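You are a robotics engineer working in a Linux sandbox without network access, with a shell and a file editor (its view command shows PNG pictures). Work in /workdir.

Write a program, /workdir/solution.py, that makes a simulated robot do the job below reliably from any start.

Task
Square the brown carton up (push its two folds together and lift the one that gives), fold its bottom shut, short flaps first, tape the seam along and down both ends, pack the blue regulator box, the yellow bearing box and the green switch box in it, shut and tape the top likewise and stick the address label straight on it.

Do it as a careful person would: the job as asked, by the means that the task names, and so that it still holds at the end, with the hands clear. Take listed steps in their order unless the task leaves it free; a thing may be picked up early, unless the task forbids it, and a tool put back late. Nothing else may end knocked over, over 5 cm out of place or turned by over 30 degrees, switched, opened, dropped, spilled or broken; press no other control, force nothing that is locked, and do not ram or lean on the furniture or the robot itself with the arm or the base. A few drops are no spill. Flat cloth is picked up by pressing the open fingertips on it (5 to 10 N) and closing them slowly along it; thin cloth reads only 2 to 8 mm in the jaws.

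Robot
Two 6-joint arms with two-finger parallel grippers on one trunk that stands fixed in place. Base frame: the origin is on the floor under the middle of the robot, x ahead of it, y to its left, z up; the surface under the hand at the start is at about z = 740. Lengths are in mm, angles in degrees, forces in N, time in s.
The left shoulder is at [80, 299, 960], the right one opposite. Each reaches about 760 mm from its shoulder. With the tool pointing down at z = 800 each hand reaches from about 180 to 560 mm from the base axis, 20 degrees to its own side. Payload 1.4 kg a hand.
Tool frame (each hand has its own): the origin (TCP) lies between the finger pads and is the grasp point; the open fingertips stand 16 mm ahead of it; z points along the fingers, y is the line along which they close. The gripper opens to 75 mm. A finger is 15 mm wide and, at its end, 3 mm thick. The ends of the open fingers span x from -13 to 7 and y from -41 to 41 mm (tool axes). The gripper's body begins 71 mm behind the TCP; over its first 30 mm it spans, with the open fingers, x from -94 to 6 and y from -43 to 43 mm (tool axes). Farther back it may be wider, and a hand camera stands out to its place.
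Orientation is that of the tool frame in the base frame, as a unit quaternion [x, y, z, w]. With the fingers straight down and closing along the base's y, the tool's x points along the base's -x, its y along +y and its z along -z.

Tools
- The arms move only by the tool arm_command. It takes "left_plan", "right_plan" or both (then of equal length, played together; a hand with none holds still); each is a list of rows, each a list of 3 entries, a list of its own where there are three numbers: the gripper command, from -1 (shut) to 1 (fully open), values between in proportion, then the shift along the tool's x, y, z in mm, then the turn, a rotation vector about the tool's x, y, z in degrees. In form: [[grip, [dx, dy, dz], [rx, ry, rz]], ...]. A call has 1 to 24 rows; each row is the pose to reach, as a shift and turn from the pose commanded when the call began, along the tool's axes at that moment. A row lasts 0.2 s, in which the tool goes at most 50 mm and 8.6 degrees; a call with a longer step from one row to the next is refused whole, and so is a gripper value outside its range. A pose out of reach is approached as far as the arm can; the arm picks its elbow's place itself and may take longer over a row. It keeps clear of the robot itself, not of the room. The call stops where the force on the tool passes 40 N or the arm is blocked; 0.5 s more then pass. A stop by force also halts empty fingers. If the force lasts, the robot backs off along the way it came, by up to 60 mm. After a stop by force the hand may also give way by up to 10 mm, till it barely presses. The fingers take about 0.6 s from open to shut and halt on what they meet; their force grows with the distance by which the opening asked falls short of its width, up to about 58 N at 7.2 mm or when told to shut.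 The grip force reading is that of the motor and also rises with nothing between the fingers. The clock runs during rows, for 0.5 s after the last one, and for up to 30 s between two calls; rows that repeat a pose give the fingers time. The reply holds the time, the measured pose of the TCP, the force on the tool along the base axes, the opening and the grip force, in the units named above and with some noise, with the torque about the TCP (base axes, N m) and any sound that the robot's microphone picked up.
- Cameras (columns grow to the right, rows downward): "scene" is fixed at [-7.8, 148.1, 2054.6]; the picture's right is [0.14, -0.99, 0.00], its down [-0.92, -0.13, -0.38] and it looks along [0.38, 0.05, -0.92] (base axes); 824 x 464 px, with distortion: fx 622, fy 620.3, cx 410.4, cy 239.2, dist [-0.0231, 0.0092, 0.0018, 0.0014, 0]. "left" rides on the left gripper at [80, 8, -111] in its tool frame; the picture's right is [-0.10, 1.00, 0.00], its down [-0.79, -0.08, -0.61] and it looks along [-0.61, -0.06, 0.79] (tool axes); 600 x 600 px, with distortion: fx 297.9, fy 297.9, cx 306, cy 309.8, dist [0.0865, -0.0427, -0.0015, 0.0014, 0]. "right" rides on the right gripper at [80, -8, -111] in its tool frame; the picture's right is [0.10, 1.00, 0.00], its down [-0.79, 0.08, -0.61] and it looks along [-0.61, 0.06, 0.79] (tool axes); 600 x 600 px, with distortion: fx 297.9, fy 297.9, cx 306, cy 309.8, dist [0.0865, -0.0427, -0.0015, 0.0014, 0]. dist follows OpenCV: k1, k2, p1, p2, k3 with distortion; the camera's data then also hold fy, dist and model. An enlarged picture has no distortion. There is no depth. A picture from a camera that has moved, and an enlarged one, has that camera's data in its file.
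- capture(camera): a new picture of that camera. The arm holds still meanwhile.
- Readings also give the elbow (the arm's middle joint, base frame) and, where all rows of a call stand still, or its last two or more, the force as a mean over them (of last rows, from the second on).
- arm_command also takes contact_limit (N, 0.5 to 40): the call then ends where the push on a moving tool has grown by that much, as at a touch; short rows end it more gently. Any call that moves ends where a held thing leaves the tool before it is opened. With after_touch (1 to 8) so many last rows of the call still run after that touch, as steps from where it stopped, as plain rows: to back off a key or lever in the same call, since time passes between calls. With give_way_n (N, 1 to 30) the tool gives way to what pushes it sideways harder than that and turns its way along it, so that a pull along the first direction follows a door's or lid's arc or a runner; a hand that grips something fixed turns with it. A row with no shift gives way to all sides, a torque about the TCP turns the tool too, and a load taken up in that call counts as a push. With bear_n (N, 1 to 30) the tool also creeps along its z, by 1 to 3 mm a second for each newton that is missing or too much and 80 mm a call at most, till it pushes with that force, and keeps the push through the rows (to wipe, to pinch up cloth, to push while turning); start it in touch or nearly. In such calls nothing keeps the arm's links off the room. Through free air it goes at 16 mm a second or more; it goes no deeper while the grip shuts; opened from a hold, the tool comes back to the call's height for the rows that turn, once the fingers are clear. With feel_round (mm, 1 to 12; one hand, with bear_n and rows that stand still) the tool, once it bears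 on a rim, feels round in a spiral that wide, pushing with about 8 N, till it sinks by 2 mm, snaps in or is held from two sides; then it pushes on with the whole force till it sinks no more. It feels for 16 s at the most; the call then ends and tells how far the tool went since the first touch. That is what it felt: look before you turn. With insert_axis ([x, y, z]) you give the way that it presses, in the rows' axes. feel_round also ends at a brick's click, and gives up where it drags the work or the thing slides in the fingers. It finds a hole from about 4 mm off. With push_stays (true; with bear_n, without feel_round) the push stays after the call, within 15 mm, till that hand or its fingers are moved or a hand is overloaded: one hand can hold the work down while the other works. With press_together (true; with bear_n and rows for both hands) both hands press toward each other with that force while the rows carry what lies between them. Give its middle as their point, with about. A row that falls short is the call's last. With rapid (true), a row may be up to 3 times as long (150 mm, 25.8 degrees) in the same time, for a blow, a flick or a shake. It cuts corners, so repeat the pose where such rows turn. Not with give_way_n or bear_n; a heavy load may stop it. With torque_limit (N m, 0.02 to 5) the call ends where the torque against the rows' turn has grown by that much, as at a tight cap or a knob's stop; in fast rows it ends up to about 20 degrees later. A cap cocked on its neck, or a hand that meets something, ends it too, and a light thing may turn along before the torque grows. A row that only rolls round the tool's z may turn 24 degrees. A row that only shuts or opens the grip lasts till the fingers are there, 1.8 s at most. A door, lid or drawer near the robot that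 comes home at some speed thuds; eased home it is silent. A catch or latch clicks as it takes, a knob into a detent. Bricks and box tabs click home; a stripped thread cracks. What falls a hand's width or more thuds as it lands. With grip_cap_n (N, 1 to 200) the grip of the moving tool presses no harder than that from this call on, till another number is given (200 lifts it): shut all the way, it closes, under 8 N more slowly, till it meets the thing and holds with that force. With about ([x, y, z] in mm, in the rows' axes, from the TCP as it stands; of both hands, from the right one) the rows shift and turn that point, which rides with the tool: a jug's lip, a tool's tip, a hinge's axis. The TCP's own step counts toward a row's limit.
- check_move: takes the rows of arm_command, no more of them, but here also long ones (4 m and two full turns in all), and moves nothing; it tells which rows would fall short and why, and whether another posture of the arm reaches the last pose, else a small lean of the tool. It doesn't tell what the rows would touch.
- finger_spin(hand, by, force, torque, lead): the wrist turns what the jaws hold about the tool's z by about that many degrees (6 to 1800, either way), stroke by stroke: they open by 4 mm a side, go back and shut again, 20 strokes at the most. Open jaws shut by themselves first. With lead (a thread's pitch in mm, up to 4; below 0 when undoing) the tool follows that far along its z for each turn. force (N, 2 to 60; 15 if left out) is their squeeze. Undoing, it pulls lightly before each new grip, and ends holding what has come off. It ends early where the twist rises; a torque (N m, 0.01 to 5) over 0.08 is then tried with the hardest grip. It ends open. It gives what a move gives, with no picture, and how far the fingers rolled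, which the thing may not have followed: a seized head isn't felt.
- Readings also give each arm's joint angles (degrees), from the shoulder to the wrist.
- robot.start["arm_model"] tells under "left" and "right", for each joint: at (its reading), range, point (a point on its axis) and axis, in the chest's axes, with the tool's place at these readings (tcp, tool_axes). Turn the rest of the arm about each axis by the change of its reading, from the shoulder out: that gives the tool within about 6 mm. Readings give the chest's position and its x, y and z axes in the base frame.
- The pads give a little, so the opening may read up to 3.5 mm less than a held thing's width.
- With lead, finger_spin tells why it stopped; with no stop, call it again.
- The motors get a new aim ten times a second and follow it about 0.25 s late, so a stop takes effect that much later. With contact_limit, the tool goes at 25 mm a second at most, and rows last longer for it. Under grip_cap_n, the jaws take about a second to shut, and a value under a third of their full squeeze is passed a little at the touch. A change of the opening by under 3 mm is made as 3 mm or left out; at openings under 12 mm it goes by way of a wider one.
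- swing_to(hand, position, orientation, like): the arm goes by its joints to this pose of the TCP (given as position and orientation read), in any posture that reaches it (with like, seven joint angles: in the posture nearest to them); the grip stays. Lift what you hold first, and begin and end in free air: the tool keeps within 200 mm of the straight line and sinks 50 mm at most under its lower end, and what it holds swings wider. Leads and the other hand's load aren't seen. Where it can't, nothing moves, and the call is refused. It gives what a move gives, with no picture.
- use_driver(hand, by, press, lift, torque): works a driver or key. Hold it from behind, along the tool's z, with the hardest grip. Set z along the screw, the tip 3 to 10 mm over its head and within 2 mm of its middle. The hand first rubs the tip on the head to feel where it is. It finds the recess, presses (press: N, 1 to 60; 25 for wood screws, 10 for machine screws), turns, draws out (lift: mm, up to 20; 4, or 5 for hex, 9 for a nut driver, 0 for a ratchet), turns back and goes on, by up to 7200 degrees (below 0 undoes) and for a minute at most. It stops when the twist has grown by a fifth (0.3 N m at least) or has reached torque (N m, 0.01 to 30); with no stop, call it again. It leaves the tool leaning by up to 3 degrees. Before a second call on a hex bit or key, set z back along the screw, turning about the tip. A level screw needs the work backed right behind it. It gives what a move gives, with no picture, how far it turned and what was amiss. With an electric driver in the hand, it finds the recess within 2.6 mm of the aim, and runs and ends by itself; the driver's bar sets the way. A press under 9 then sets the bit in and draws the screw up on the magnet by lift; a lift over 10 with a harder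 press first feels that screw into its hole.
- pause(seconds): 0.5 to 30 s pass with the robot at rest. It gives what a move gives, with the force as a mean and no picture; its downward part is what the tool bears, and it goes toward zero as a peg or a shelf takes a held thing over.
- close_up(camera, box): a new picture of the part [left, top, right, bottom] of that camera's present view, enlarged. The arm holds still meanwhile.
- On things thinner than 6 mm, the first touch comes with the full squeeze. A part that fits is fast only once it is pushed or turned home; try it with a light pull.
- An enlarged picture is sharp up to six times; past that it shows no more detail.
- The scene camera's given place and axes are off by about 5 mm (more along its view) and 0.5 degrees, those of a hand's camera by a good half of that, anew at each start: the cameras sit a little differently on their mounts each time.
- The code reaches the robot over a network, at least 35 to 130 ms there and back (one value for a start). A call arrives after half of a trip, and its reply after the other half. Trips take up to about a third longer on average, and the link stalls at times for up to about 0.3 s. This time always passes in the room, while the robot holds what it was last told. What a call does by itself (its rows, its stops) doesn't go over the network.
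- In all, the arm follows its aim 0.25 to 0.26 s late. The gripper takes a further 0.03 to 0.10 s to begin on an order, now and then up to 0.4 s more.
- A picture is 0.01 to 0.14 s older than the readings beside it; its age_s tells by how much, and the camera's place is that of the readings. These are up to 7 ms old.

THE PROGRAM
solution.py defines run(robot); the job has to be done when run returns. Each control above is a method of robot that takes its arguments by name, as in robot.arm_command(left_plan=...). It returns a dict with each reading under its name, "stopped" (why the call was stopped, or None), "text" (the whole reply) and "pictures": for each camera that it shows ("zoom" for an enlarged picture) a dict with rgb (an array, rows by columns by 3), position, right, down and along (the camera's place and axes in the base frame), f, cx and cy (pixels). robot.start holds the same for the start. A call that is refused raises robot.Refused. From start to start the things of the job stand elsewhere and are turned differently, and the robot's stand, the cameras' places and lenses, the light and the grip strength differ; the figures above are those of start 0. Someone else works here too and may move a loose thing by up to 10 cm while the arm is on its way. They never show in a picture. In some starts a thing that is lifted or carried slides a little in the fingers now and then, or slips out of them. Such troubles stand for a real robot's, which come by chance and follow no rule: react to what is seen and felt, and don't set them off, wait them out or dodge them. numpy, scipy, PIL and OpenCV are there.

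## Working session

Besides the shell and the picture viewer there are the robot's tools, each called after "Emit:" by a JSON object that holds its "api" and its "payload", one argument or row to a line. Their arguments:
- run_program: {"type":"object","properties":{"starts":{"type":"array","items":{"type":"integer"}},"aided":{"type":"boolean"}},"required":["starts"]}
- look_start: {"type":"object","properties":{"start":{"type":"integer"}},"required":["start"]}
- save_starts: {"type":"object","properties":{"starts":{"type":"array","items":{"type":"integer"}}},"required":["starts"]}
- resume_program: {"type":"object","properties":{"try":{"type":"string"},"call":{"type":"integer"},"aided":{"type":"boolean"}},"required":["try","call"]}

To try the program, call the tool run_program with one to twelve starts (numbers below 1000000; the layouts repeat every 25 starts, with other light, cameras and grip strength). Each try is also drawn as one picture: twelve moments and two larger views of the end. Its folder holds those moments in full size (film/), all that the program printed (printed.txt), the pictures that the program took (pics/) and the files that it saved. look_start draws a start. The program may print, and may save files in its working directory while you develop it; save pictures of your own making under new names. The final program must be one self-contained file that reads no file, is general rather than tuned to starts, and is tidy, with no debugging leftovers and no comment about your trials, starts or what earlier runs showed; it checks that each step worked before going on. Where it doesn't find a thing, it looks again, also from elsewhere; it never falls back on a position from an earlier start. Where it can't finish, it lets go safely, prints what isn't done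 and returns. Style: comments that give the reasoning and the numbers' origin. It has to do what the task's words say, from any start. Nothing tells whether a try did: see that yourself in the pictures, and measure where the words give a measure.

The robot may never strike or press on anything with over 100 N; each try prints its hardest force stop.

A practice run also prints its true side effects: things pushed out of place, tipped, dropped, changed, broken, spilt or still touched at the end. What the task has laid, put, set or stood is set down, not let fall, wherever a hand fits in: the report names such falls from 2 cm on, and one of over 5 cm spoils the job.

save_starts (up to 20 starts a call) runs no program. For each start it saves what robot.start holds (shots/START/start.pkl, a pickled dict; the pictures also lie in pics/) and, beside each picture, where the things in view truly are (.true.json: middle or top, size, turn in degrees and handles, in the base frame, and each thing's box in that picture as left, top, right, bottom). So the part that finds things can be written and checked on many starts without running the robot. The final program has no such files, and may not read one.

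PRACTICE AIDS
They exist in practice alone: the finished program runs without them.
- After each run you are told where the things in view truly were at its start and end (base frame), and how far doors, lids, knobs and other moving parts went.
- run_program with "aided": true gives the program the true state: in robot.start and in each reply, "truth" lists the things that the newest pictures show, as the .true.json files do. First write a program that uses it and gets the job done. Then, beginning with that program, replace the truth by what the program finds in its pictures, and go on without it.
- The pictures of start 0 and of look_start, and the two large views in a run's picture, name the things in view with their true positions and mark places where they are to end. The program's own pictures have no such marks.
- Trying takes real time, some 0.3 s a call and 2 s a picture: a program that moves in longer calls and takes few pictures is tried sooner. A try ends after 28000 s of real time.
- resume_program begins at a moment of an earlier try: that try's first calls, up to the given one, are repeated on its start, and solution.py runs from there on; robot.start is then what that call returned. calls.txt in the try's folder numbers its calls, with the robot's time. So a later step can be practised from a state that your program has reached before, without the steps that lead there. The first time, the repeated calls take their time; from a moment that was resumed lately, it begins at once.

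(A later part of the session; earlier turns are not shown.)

```bash
cd /workdir; grep -n "STEP.*\[1[5-8]\]\|grasp\|packed\|see .*Box\|fold_short_flaps:\|pack:\|grip:\|take_box\|see .*Carton" runs/085_start103/log.txt | awk '/\[15\]/{p=1} p' | sed -n 1,75p | cut -c1-200; ls runs/085_start103/in*.jpg
```

```text
338:STEP 459 t=825 [15] pack [-32, 7] #0
339:  see 460 Box#0 s s=0.92 [422.1 366.5  77.5] (0.2s) TRUE 
340:  grasp b [422.1 366.5  77.5] t0 c0 fence 550
342:  see 465 Carton#0 slr s=0.94 [427.9  -8.    1.3  91.4   1.7   0.2   2.1  -0.1] (0.7s) TRUE 
348:STEP 471 t=843 [15] place [np.float64(395.0), np.float64(100.0), 0, 60] #1
350:  see 476 Carton#0 slr s=0.94 [400.7 101.5  -1.1  91.5   1.4   0.5   1.9  -0.3] (1.1s) TRUE 
351:    478 grip:1277 l tip[423 368 802] e[ 1 -1  2] r[-0 -0 -1] F[-5 -1  0] o75.0
352:  see 480 Box#0 sl s=0.84 [419.2 369.4  79.7] (0.3s) TRUE 
353:    481 grip:1280 l tip[424 373 794] e[4 0 4] r[-0 -1 -1] F[ 3 -0  1] o75.0
354:    482 grip:1281 l tip[424 374 754] e[4 2 4] r[-0 -1 -0] F[ 1 -0  2] o75.0
355:    483 grip:1281 l tip[420 373 750] e[3 2 4] r[-0 -1 -0] F[0 0 1] o75.0
356:    484 grip:1282 l tip[420 373 750] e[3 2 3] r[ 0 -0 -0] F[-1  0  2] o55.0
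357:    485 take_box:1881 l tip[416 372 793] e[-4 -0 -8] r[-0  1  0] F[-0 -1 -3] o55.0
358:    487 pack:1929 l tip[366  99 956] e[ 0  1 -1] r[ 0 -0 -0] F[ 0  1 -1] o55.0
359:  see 489 Carton#0 sr s=0.88 [400.  101.4  -1.2  91.4   0.7   1.    2.6  -0.5] (0.4s) TRUE 
360:    490 pack:1931 l tip[369  97 779] e[ 2 -2  5] r[-0 -0 -0] F[ 0 -1  1] o55.0
361:    491 pack:1932 l tip[369  96 763] e[ 2 -2  4] r[-0 -0 -0] F[-2  1  1] o55.0
363:    493 pack:1934 l tip[365 101 952] e[-1  2 -5] r[ 1  1 -0] F[ 5 -2 -0] o61.8
364:  packed board 0.0 off -0.6 TRUE 
365:STEP 495 t=887 [16] pack [-35, 46] #0
366:  see 496 Box#0 s s=0.80 [600.2 252.6  71.1] (0.2s) TRUE 
367:  grasp y [600.2 252.6  71.1] t0 c5 fence 550
369:  see 500 Carton#0 slr s=0.94 [400.5 101.8  -1.1  91.5   1.    0.6   1.9  -2.1] (0.5s) TRUE 
371:  see 505 Carton#0 slr s=0.95 [399.7 101.6  -1.2  91.5   2.    0.3   2.   -2.3] (0.6s) TRUE 
377:STEP 511 t=910 [16] place [np.float64(397.49643724636564), np.float64(-10.0), 0] #1
379:  see 516 Carton#0 slr s=0.91 [399.6  -5.1   0.5  91.3   0.9   0.4   2.   -1.9] (1.0s) TRUE 
380:  grasp y [600.2 252.6  71.1] t0 c5 fence 550
381:    517 grip:1277 l tip[602 252 801] e[2 3 5] r[-0 -0  0] F[-12   2   0] o72.4
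382:  see 519 Box#0 sl s=0.61 [600.7 251.4  71.9] (0.6s) TRUE 
383:    520 grip:1280 l tip[604 251 795] e[3 3 9] r[-1 -1 -0] F[-1  1  2] o72.4
384:    521 grip:1281 l tip[605 250 754] e[3 2 9] r[-0 -1  0] F[-0  0  2] o72.4
385:    522 grip:1281 l tip[599 249 742] e[1 2 3] r[-0  0  0] F[ 8 -1 -1] o72.4
386:    523 grip:1282 l tip[599 249 741] e[0 3 1] r[0 0 0] F[ 3 -0 -0] o53.2
387:    524 take_box:1881 l tip[595 250 780] e[ -6   2 -16] r[0 2 0] F[-0 -1 -3] o53.2
392:STEP 529 t=943 [16] pack [-35, 46] #1
393:  see 531 Box#0 sl s=0.87 [354.9 359.5 179.1] (0.3s) TRUE 
394:  grasp y [354.9 359.5 179.1] t0 c0 fence 550
396:  see 535 Carton#0 slr s=0.92 [399.4  -5.1   0.6  91.2   1.    0.5   2.1  -1.9] (0.4s) TRUE 
398:  see 540 Carton#0 slr s=0.95 [398.7  -5.5   0.5  91.4   1.3   0.3   2.2  -2.2] (0.7s) TRUE 
404:STEP 546 t=965 [16] place [np.float64(395.0), np.float64(100.0), 0, 60] #1
406:  see 551 Carton#0 slr s=0.94 [399.8  99.7  -0.7  91.4   1.5   0.6   1.8  -1.9] (0.7s) TRUE 
407:    552 grip:1277 l tip[357 359 796] e[2 2 3] r[-0 -1  0] F[4 1 0] o71.5
408:  see 554 Box#0 sl s=0.50 [353.7 347.8 178.4] (0.6s) TRUE 
409:    555 grip:1280 l tip[355 346 787] e[2 1 3] r[-0 -0  0] F[-1  0  2] o71.5
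410:    556 grip:1281 l tip[356 345 748] e[3 1 4] r[-0 -0  0] F[-0  1  3] o71.5
411:    557 grip:1281 l tip[354 345 744] e[3 1 3] r[-0 -0  0] F[0 2 2] o71.5
412:    558 grip:1282 l tip[353 344 743] e[ 2 -0  2] r[-0 -0 -0] F[-2  0  2] o51.9
413:    559 take_box:1881 l tip[350 344 790] e[-3 -0 -5] r[-0  1 -0] F[ 4  0 -3] o51.9
414:    560 pack:1929 l tip[363 101 957] e[1 4 1] r[ 0  0 -0] F[-5  3 -5] o51.9
415:  see 562 Carton#0 sr s=0.91 [399.1  99.9  -0.8  91.6   0.7   1.2   2.5  -2.3] (0.4s) TRUE 
416:    563 pack:1931 l tip[366  95 811] e[ 4 -1  4] r[-0 -1 -0] F[-0  0  1] o51.9
417:    564 pack:1932 l tip[365  96 795] e[ 2 -0  3] r[-1 -0 -0] F[ 1 -1  1] o51.9
419:    566 pack:1934 l tip[361  99 950] e[-1  2 -6] r[ 1  1 -0] F[-2  2 -4] o59.0
420:  packed board 0.0 off -0.5 TRUE 
421:STEP 568 t=1000 [17] pack [35, 5] #0
422:  see 569 Box#0 s s=0.88 [598.9 427.   91.7] (0.1s) TRUE 
423:  grasp g [598.9 427.   91.7] t0 c10 fence 550
425:  see 573 Carton#0 slr s=0.94 [399.6  99.7  -0.7  91.5   1.3   0.6   1.9  -2. ] (0.7s) TRUE 
426:    574 grip:1277 l tip[602 426 802] e[0 2 4] r[-0 -0  0] F[-8 -0 -1] o59.0
427:  see 576 Box#0 sl s=0.86 [599.  427.4  91.1] (0.2s) TRUE 
428:    577 grip:1280 l tip[603 426 793] e[2 1 5] r[-0 -0  0] F[9 3 0] o59.0
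429:    578 grip:1281 l tip[605 426 756] e[3 2 8] r[-0 -1  0] F[ 1 -0  2] o59.0
430:    579 grip:1281 l tip[601 425 747] e[1 2 5] r[-0 -0  0] F[1 1 0] o59.0
431:    580 grip:1282 l tip[600 425 746] e[-0  2  3] r[0 0 0] F[-6 -1  0] o40.0
432:    581 take_box:1881 l tip[595 425 784] e[ -6   0 -15] r[-0  2  0] F[ 5  1 -3] o40.0
433:    582 pack:1929 l tip[437  98 960] e[0 1 4] r[-0 -0 -0] F[-0  0  2] o40.0
434:  see 584 Carton#0 sr s=0.91 [399.   99.8  -0.9  91.6   0.6   0.5   3.   -2.3] (0.4s) TRUE 
435:    585 pack:1931 l tip[438  95 774] e[ 1 -2  4] r[-0 -0 -0] F[-1  1  1] o40.0
436:    586 pack:1932 l tip[442  93 763] e[ 5 -4  9] r[-1 -1 -0] F[-3  2  2] o40.0
438:    588 pack:1934 l tip[437  99 953] e[ 1  2 -4] r[ 0  0 -0] F[-3  1 -2] o47.1
439:  packed board 0.0 off 0.5 TRUE 
440:STEP 590 t=1031 [18] fold_short_flaps  #0
442:  see 594 Carton#0 slr s=0.94 [399.6  99.6  -0.7  91.5   1.4   0.1   1.8  -1.9] (0.5s) TRUE 
443:    596 fold_short_flaps:1636 l tip[430 203 971] e[1 2 1] r[ 0 -0  0] F[-2  1  0] o0.0 | r tip[427  -1 975] e[1 0 5] r[ 0 -1 -0] F[ 2 -0  1] o0.0
444:  see 599 Carton#0 slr s=0.76 [397.9  99.4  -0.5  91.3   2.7  -0.4   1.7  -2.1] (0.5s) TRUE 
runs/085_start103/in0494.jpg
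runs/085_start103/in0567.jpg
runs/085_start103/in0589.jpg
```

```bash
cd /workdir && python3 - <<'E'
import cv2,glob,numpy as np
a=[cv2.imread(f) for f in sorted(glob.glob('runs/085_start103/in*.jpg'))]
v=sorted(glob.glob('runs/085_start103/v*.jpg')); b=cv2.imread(v[-1])
top=np.hstack([cv2.resize(i,(450,450)) for i in a[:3]]); b=cv2.resize(b,(1350,int(b.shape[0]*1350/b.shape[1])))
cv2.imwrite('tmp/m.png',np.vstack([top,b]))
E
```

```text
(no output)
```

View /workdir/tmp/m.png

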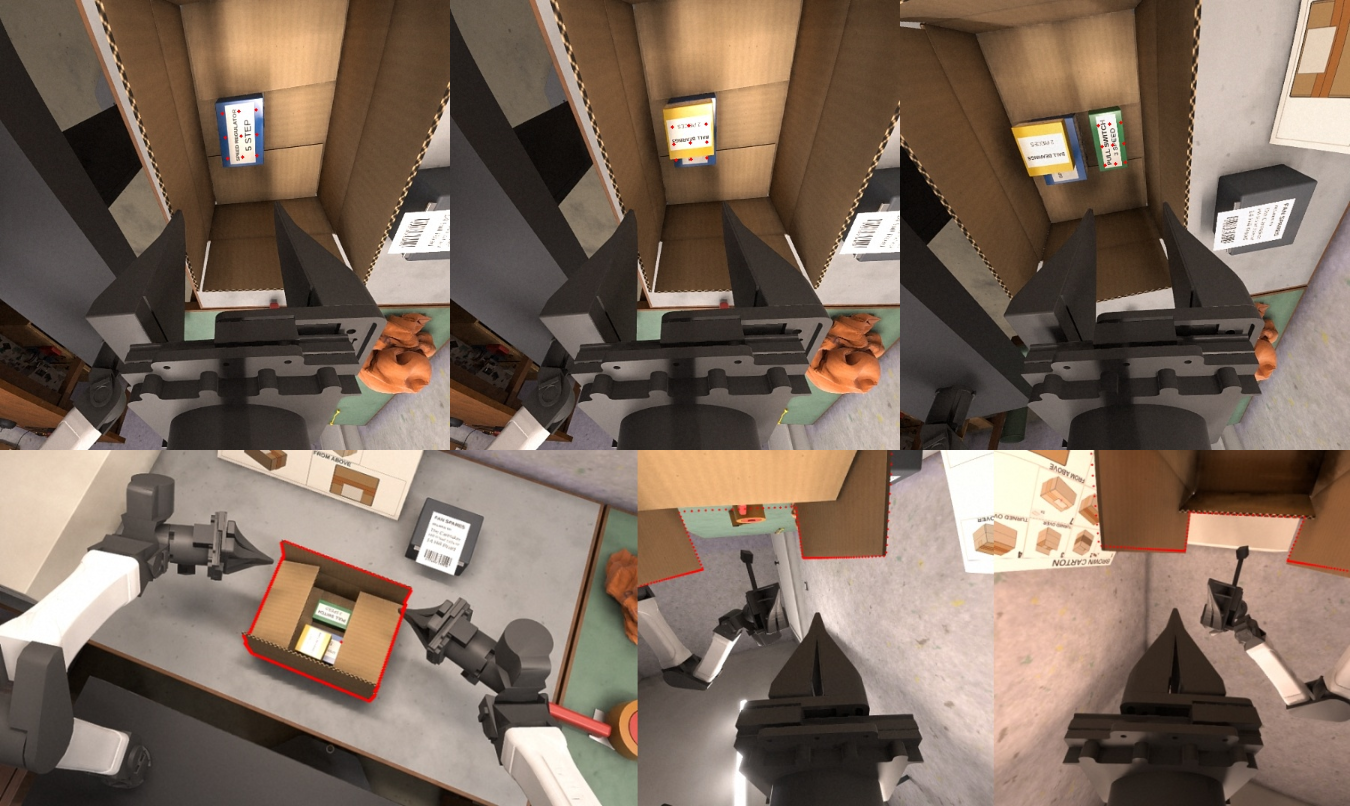

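```bash
cd /workdir && ls && wc -l src/*
```

```text
__pycache__
dev
pics
runs
shots
solution.py
src
src_077
src_079
src_081
src_082
src_084
src_085
start0
tmp
  119 src/a_geometry.py
  335 src/b_arms.py
  376 src/c_vision.py
  209 src/d_things.py
  159 src/e_job.py
  807 src/f_steps.py
   40 src/g_run.py
 2045 total
```

```bash
cd /workdir && cat src/e_job.py && sed -n 1,140p src/f_steps.py
```

```text
# ---------------------------------------------------------------------------- looking, and starting over

class Unfinished(Exception):
    """A step has failed too often for the job to go on."""


class Job:
    """What is known about the things, with the means to look at them and to repeat a step."""

    def __init__(self, robot):
        self.arms = Arms(robot, Calibration())
        self.scene = View("scene", robot.start["pictures"]["scene"], self.arms)
        self.carton, self.gun, self.label = FlatCarton(), Gun(), Label()
        self.gun_home, self.edge = None, None
        self.boxes = [Box("blue regulator box", (75, 55, 40)), Box("yellow bearing box", (52, 52, 30)),
                      Box("green switch box", (70, 40, 34))]
        self.held = both(lambda side: None)  # a thing, and the tool's pose in that thing's frame
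        self.expected = []  # what the carton may have become since the last look
        self.seen, self.seen_after = [], None  # the last pictures; the move before the last look
        self.leftmost = 0
        self.fence(arm_base("left")[1] + 250)

    def do(self, step, *arguments):
        """Call a step till it returns True. It does so only when it sees its aim reached."""
        for _ in range(7):
            try:
                if step(self, *arguments):
                    return
            except Setback as setback:
                print(f"{step.__name__}: {setback}")
                self.recover()
        raise Unfinished(step.__name__)

    def on_table(self, x, y, room):
        """This x, or the greater one at which a place is `room` inside the table's near edge."""
        return x + max(room - at(inverse(self.edge), (x, y, TABLE))[0], 0) / self.edge[0, 0]

    def before_feeder(self, x):
        """This x, or the lesser one at which the carton can be turned without meeting the label."""
        return min(x, self.label.values[0] - 235)

    def fence(self, y):
        """Widen the work area to the left. Beyond it, things may stand as high as the open carton."""
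        self.leftmost = max(self.leftmost, y)
        self.arms.blocks["beyond"] = spot(500, self.leftmost + 300), np.array([500, 300, 170])

    def picture(self, camera):
        return View(camera, self.arms.call("capture", camera=camera)["pictures"][camera], self.arms)

    def views(self, thing, radius=100):
        """Pictures from each camera that faces the thing's surroundings; the far one enlarges."""
        T, half = thing.block()
        pixels = self.scene.project(at(T, cuboid(0, 2 * (half + (radius, radius, 0))).reshape(-1, 3)))
        size = self.scene.rgb.shape[1::-1]
        box = np.clip([np.fmin.reduce(pixels), np.fmax.reduce(pixels)], 0, size)
        views = []
        if (box[1] - box[0]).min() > 40:
            reply = self.arms.call("close_up", camera="scene", box=box.astype(int).ravel().tolist())
            views.append(View("scene", reply["pictures"]["zoom"], self.arms))
        for side in SIDES:
            hand = self.arms.where(side)
            ray = at(inverse(hand), T[:3, 3]) - HAND_CAMERA
            # Under a load the wrist bends by degrees that the readings do not show.
            free = not self.held[side] and gap(hand, self.arms.goal(side))[0] < 25
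            if free and unit(ray) @ SIGHT > cosd(40) and norm(ray) < 750:
                views.append(self.picture(side))
        for view in views if thing.name != "carton" else ():
            view.hide_behind(*self.arms.blocks["carton"], T[2, 3] + half[2] + 10)
        self.seen = views
        return views

    def sight(self, *things, radius=130, turn=40):
        """Which of these is seen with the hands where they are, now with its values; or None."""
        views = self.views(things[0], radius)
        if not views:
            return None
        support, values, thing = locate(things, views, radius, turn)
        if support < thing.enough:
            return None
        thing.values = values
        self.arms.blocks[thing.name] = thing.block()
        return thing

    def find(self, *things, radius=130, turn=40):
        """Like `sight`, but if need be a free hand goes to look: there, nearer, farther and aside."""
        centre = things[0].block()[0][:3, 3]
        free = [side for side in SIDES if not self.held[side]]
        side = max(free, key=lambda side: SIGN[side] * centre[1])
        thing = self.sight(*things, radius=radius, turn=turn)
        for shift, swing in ((0, 0), (-120, 0), (120, 0), (0, 40), (0, -40)):
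            if thing is None:
                self.arms.travel(**{side: viewpoint(side, centre + shift * X, swing)})
                thing = self.sight(*things, radius=radius + 60, turn=turn)
        if thing is None:
            raise Setback(f"the {things[0].name} is not to be seen")
        return thing

    def expect(self, *cartons):
        """Say what an action will make of the carton. The next look tells whether it did."""
        self.expected = list(cartons)
        self.arms.blocks["expected"] = cartons[0].block()

    def look(self):
        """The carton, as seen with the hands out of the way."""
        self.arms.rest()
        if self.seen_after != self.arms.moves:
            self.carton = self.find(*self.expected, self.carton)
            self.expected, self.seen_after = [], self.arms.moves
            self.arms.blocks.pop("expected", None)
        return self.carton

    def confirm(self, thing):
        """A glance just before the touch, since a thing may be moved while the arm is on its way."""
        before = thing.values
        if self.sight(thing) and norm(thing.values[:2] - before[:2]) > 15:
            raise Setback(f"the {thing.name} has been moved")
        thing.values = before

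    def take(self, side, thing, grasp):
        self.held[side] = thing, grasp
        self.arms.carried[side] = moved_balls(inverse(grasp), thing.balls)
        self.arms.blocks.pop(thing.name, None)

    def let_go(self, side, opening):
        """Open the jaws; what they held is taken to lie where the hand has brought it."""
        thing, grasp = self.held[side]
        T = self.arms.where(side) @ inverse(grasp)
        thing.values = np.array([*T[:2, 3], yaw_of(T)])
        self.held[side], self.arms.carried[side] = None, np.zeros((0, 4))
        self.arms.blocks[thing.name] = thing.block()
        self.arms.fingers(side, opening)

    def notice_slip(self, side):
        if self.held[side] and self.arms.opening(side) < self.held[side][0].width / 2:
            print(f"the {self.held[side][0].name} has slipped out of the fingers")
            self.let_go(side, 45)

    def back_off(self, side):
        """Take one hand out of whatever it touches, along its fingers and then upward."""
        arms = self.arms
        if not self.held[side] and 1 < arms.opening(side) < 20:
            arms.fingers(side, 25)
        T = arms.where(side)
        if max(gap(T, REST[side])) > 30:
            T = T if self.held[side] else T @ pose((0, 0, -30))
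            arms.move(speed=80, **{side: [T, leaned(side, raised(T, 70))]})

    def recover(self):
        """Get the hands clear and empty after a setback, as far as that can be done."""
        for action, side in itertools.product((Job.back_off, put_away), SIDES[::-1]):
            for _ in range(2):
                try:
                    self.notice_slip(side)
                    action(self, side)
                    break
                except Setback as setback:
                    print(f"while getting the {side} hand free: {setback}")


# ---------------------------------------------------------------------------- getting ready
# A step looks first and returns True if its aim is reached. Otherwise it acts, and `Job.do`
# calls it again.

# Camera place, point looked at and roll for the left hand, mirrored for the right one. Of the
# poses in reach, these leave the least doubt about the fingertips: about 1.3 mm.
CALIBRATION_POSES = (((370, 220, 940), (460, 70), 0), ((290, 320, 990), (520, -130), -120),
                     ((460, 90, 1020), (500, 140), -20), ((450, 380, 940), (550, 20), 40),
                     ((430, 180, 1080), (420, 170), 0), ((340, 300, 910), (550, -50), -20))


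def find_carton(job):
    job.arms.rest()
    return job.find(job.carton, radius=450, turn=70)


def calibrate(job):
    """Fit cameras and joint offsets to the flat carton's outline, seen from many postures."""
    def posture(side, eye, target, roll):
        mirror = np.array([1, SIGN[side], 1])
        return looking(eye * mirror, (*target, TABLE) * mirror, roll * SIGN[side])

    arms, carton = job.arms, job.look()
    before = job.seen
    views = []
    for left, right in zip(CALIBRATION_POSES, CALIBRATION_POSES[::-1]):
        arms.travel(left=posture("left", *left), right=posture("right", *right),
                    jaws=both(lambda side: 75))
        views += [job.picture(side) for side in SIDES]
    place = carton.frame
    if gap(place, job.look().frame)[0] > 8:
        raise Setback("the carton was moved meanwhile")
    support, values = fit(carton, carton.values, before + views, calibrate=True)
    if support < carton.enough:
        raise Setback("the pictures of the carton disagree")
    carton.values = values
    if job.edge is None:
        for view in views:
            view.hide_behind(*carton.block(), TABLE)
        job.edge = table_edge(views)
    if abs(yaw_of(job.edge)) > 20:  # the places where the work is done would not all be on it
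        raise Unfinished("the table, which does not stand square before the robot")
    return True


def find_tools(job):
    job.find(job.label, radius=560, turn=60)
    job.gun_home = job.find(job.gun, radius=620, turn=180).frame
    return True


# ---------------------------------------------------------------------------- handling the tape gun

def gun_grasp(x, z, backward=False, lean=0):
    return pose((x, -17, z), rot(Y, -lean) @ axes(-Z, X if backward else -X))


# The right wrist can hold the gun upright over the seam only with the backward grasp, and reaches
# that grasp only when the nose points to the right. So the gun waits that way, beside the work.
TAPING_GRASP = gun_grasp(-34, -5, backward=True, lean=9)
GUN_PARK = spot(430, -470, -90, Gun().height)
# For merely moving it. All keep the fingers' sides clear of the roll, and all reach the park.
CARRYING_GRASPS = ([gun_grasp(-66, -3, False, lean) for lean in (0, 15, 30)]
                   + [gun_grasp(-40, -3, True, lean) for lean in (0, -12, -24)])


def holding_gun(job, G, *loads):
    """The command that holds the gun at G against its weight and other loads."""
    weight = at(G, Gun.MASS_CENTRE), -Gun.WEIGHT * Z
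    return bearing("right", G @ job.held["right"][1], weight, *loads)


def grip(job, side, thing, grasp, opening, force, height):
    """Take a thing that lies on the table, with a last look at it from just above."""
    arms = job.arms
    planned = thing.frame
    arms.travel(jaws={side: opening}, **{side: leaned(side, raised(planned @ grasp, height))})
    if not job.sight(thing) or (np.array(gap(planned, thing.frame)) > (20, 10)).any():
        raise Setback(f"the {thing.name} has been moved")
    arms.move(**{side: leaned(side, raised(thing.frame @ grasp, height - 10))})
    arms.settle(side, thing.frame @ grasp, speed=70)
    if abs(arms.fingers(side, 0, force) - thing.width) > 7:
        arms.fingers(side, opening)
        raise Setback(f"the jaws did not get the {thing.name}")
    job.take(side, thing, grasp)


def take_gun(job, grasp):
    grip(job, "right", job.gun, grasp, 50, 200, 70)
    job.arms.move(right=holding_gun(job, raised(job.gun.frame, 45)), speed=100)


def put_gun(job, G):
    arms, grasp = job.arms, job.held["right"][1]
    arms.travel(right=holding_gun(job, raised(G, 45)))
    arms.move(right=[holding_gun(job, raised(G, 15)), holding_gun(job, G), G @ grasp], speed=60)
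    job.let_go("right", 50)
    arms.move(right=leaned("right", raised(G @ grasp, 70)))


def move_gun(job, G):
    """Lay the gun at G; by way of its park if no one grasp is in reach at both places."""
    def room(grasp, goal):
        return min(5, *(margin("right", raised(P @ grasp, up)) for P in (start, goal) for up in (0, 45)))

    job.arms.rest("right")
    start = job.find(job.gun, turn=180).frame
    distance, angle = gap(start, G)
    if distance < 25 and angle < 10:
        return True
    goals = [G] if gap(start, GUN_PARK)[0] < 40 else [G, GUN_PARK]
    goal, grasp = max(itertools.product(goals, CARRYING_GRASPS), key=lambda way: room(*way[::-1]))
    take_gun(job, grasp)
    put_gun(job, goal)


def put_away(job, side):
    """Set down what a hand still holds after a setback. The label would stick, so it stays."""
    thing, grasp = job.held[side] or (None, None)
    if isinstance(thing, Gun):
        put_gun(job, GUN_PARK)
    elif isinstance(thing, Box):
        put_box_down(job)


# ---------------------------------------------------------------------------- squaring the carton up

SHUT = both(lambda side: 0)


def drag_flat(job):
    """Draw the flat carton to where both hands reach it and nothing is in their way."""
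    arms, carton = job.arms, job.look()
    # 154 is the carton's half depth and a finger's width; the left hand needs 130 mm beside it.
    goal = spot(min(job.on_table(445, 0, 85), job.label.values[0] - Label.LENGTH / 2 - 154), 50)
    start = carton.frame
    distance, angle = gap(start, goal)
    if distance < 20 and angle < 5:
```

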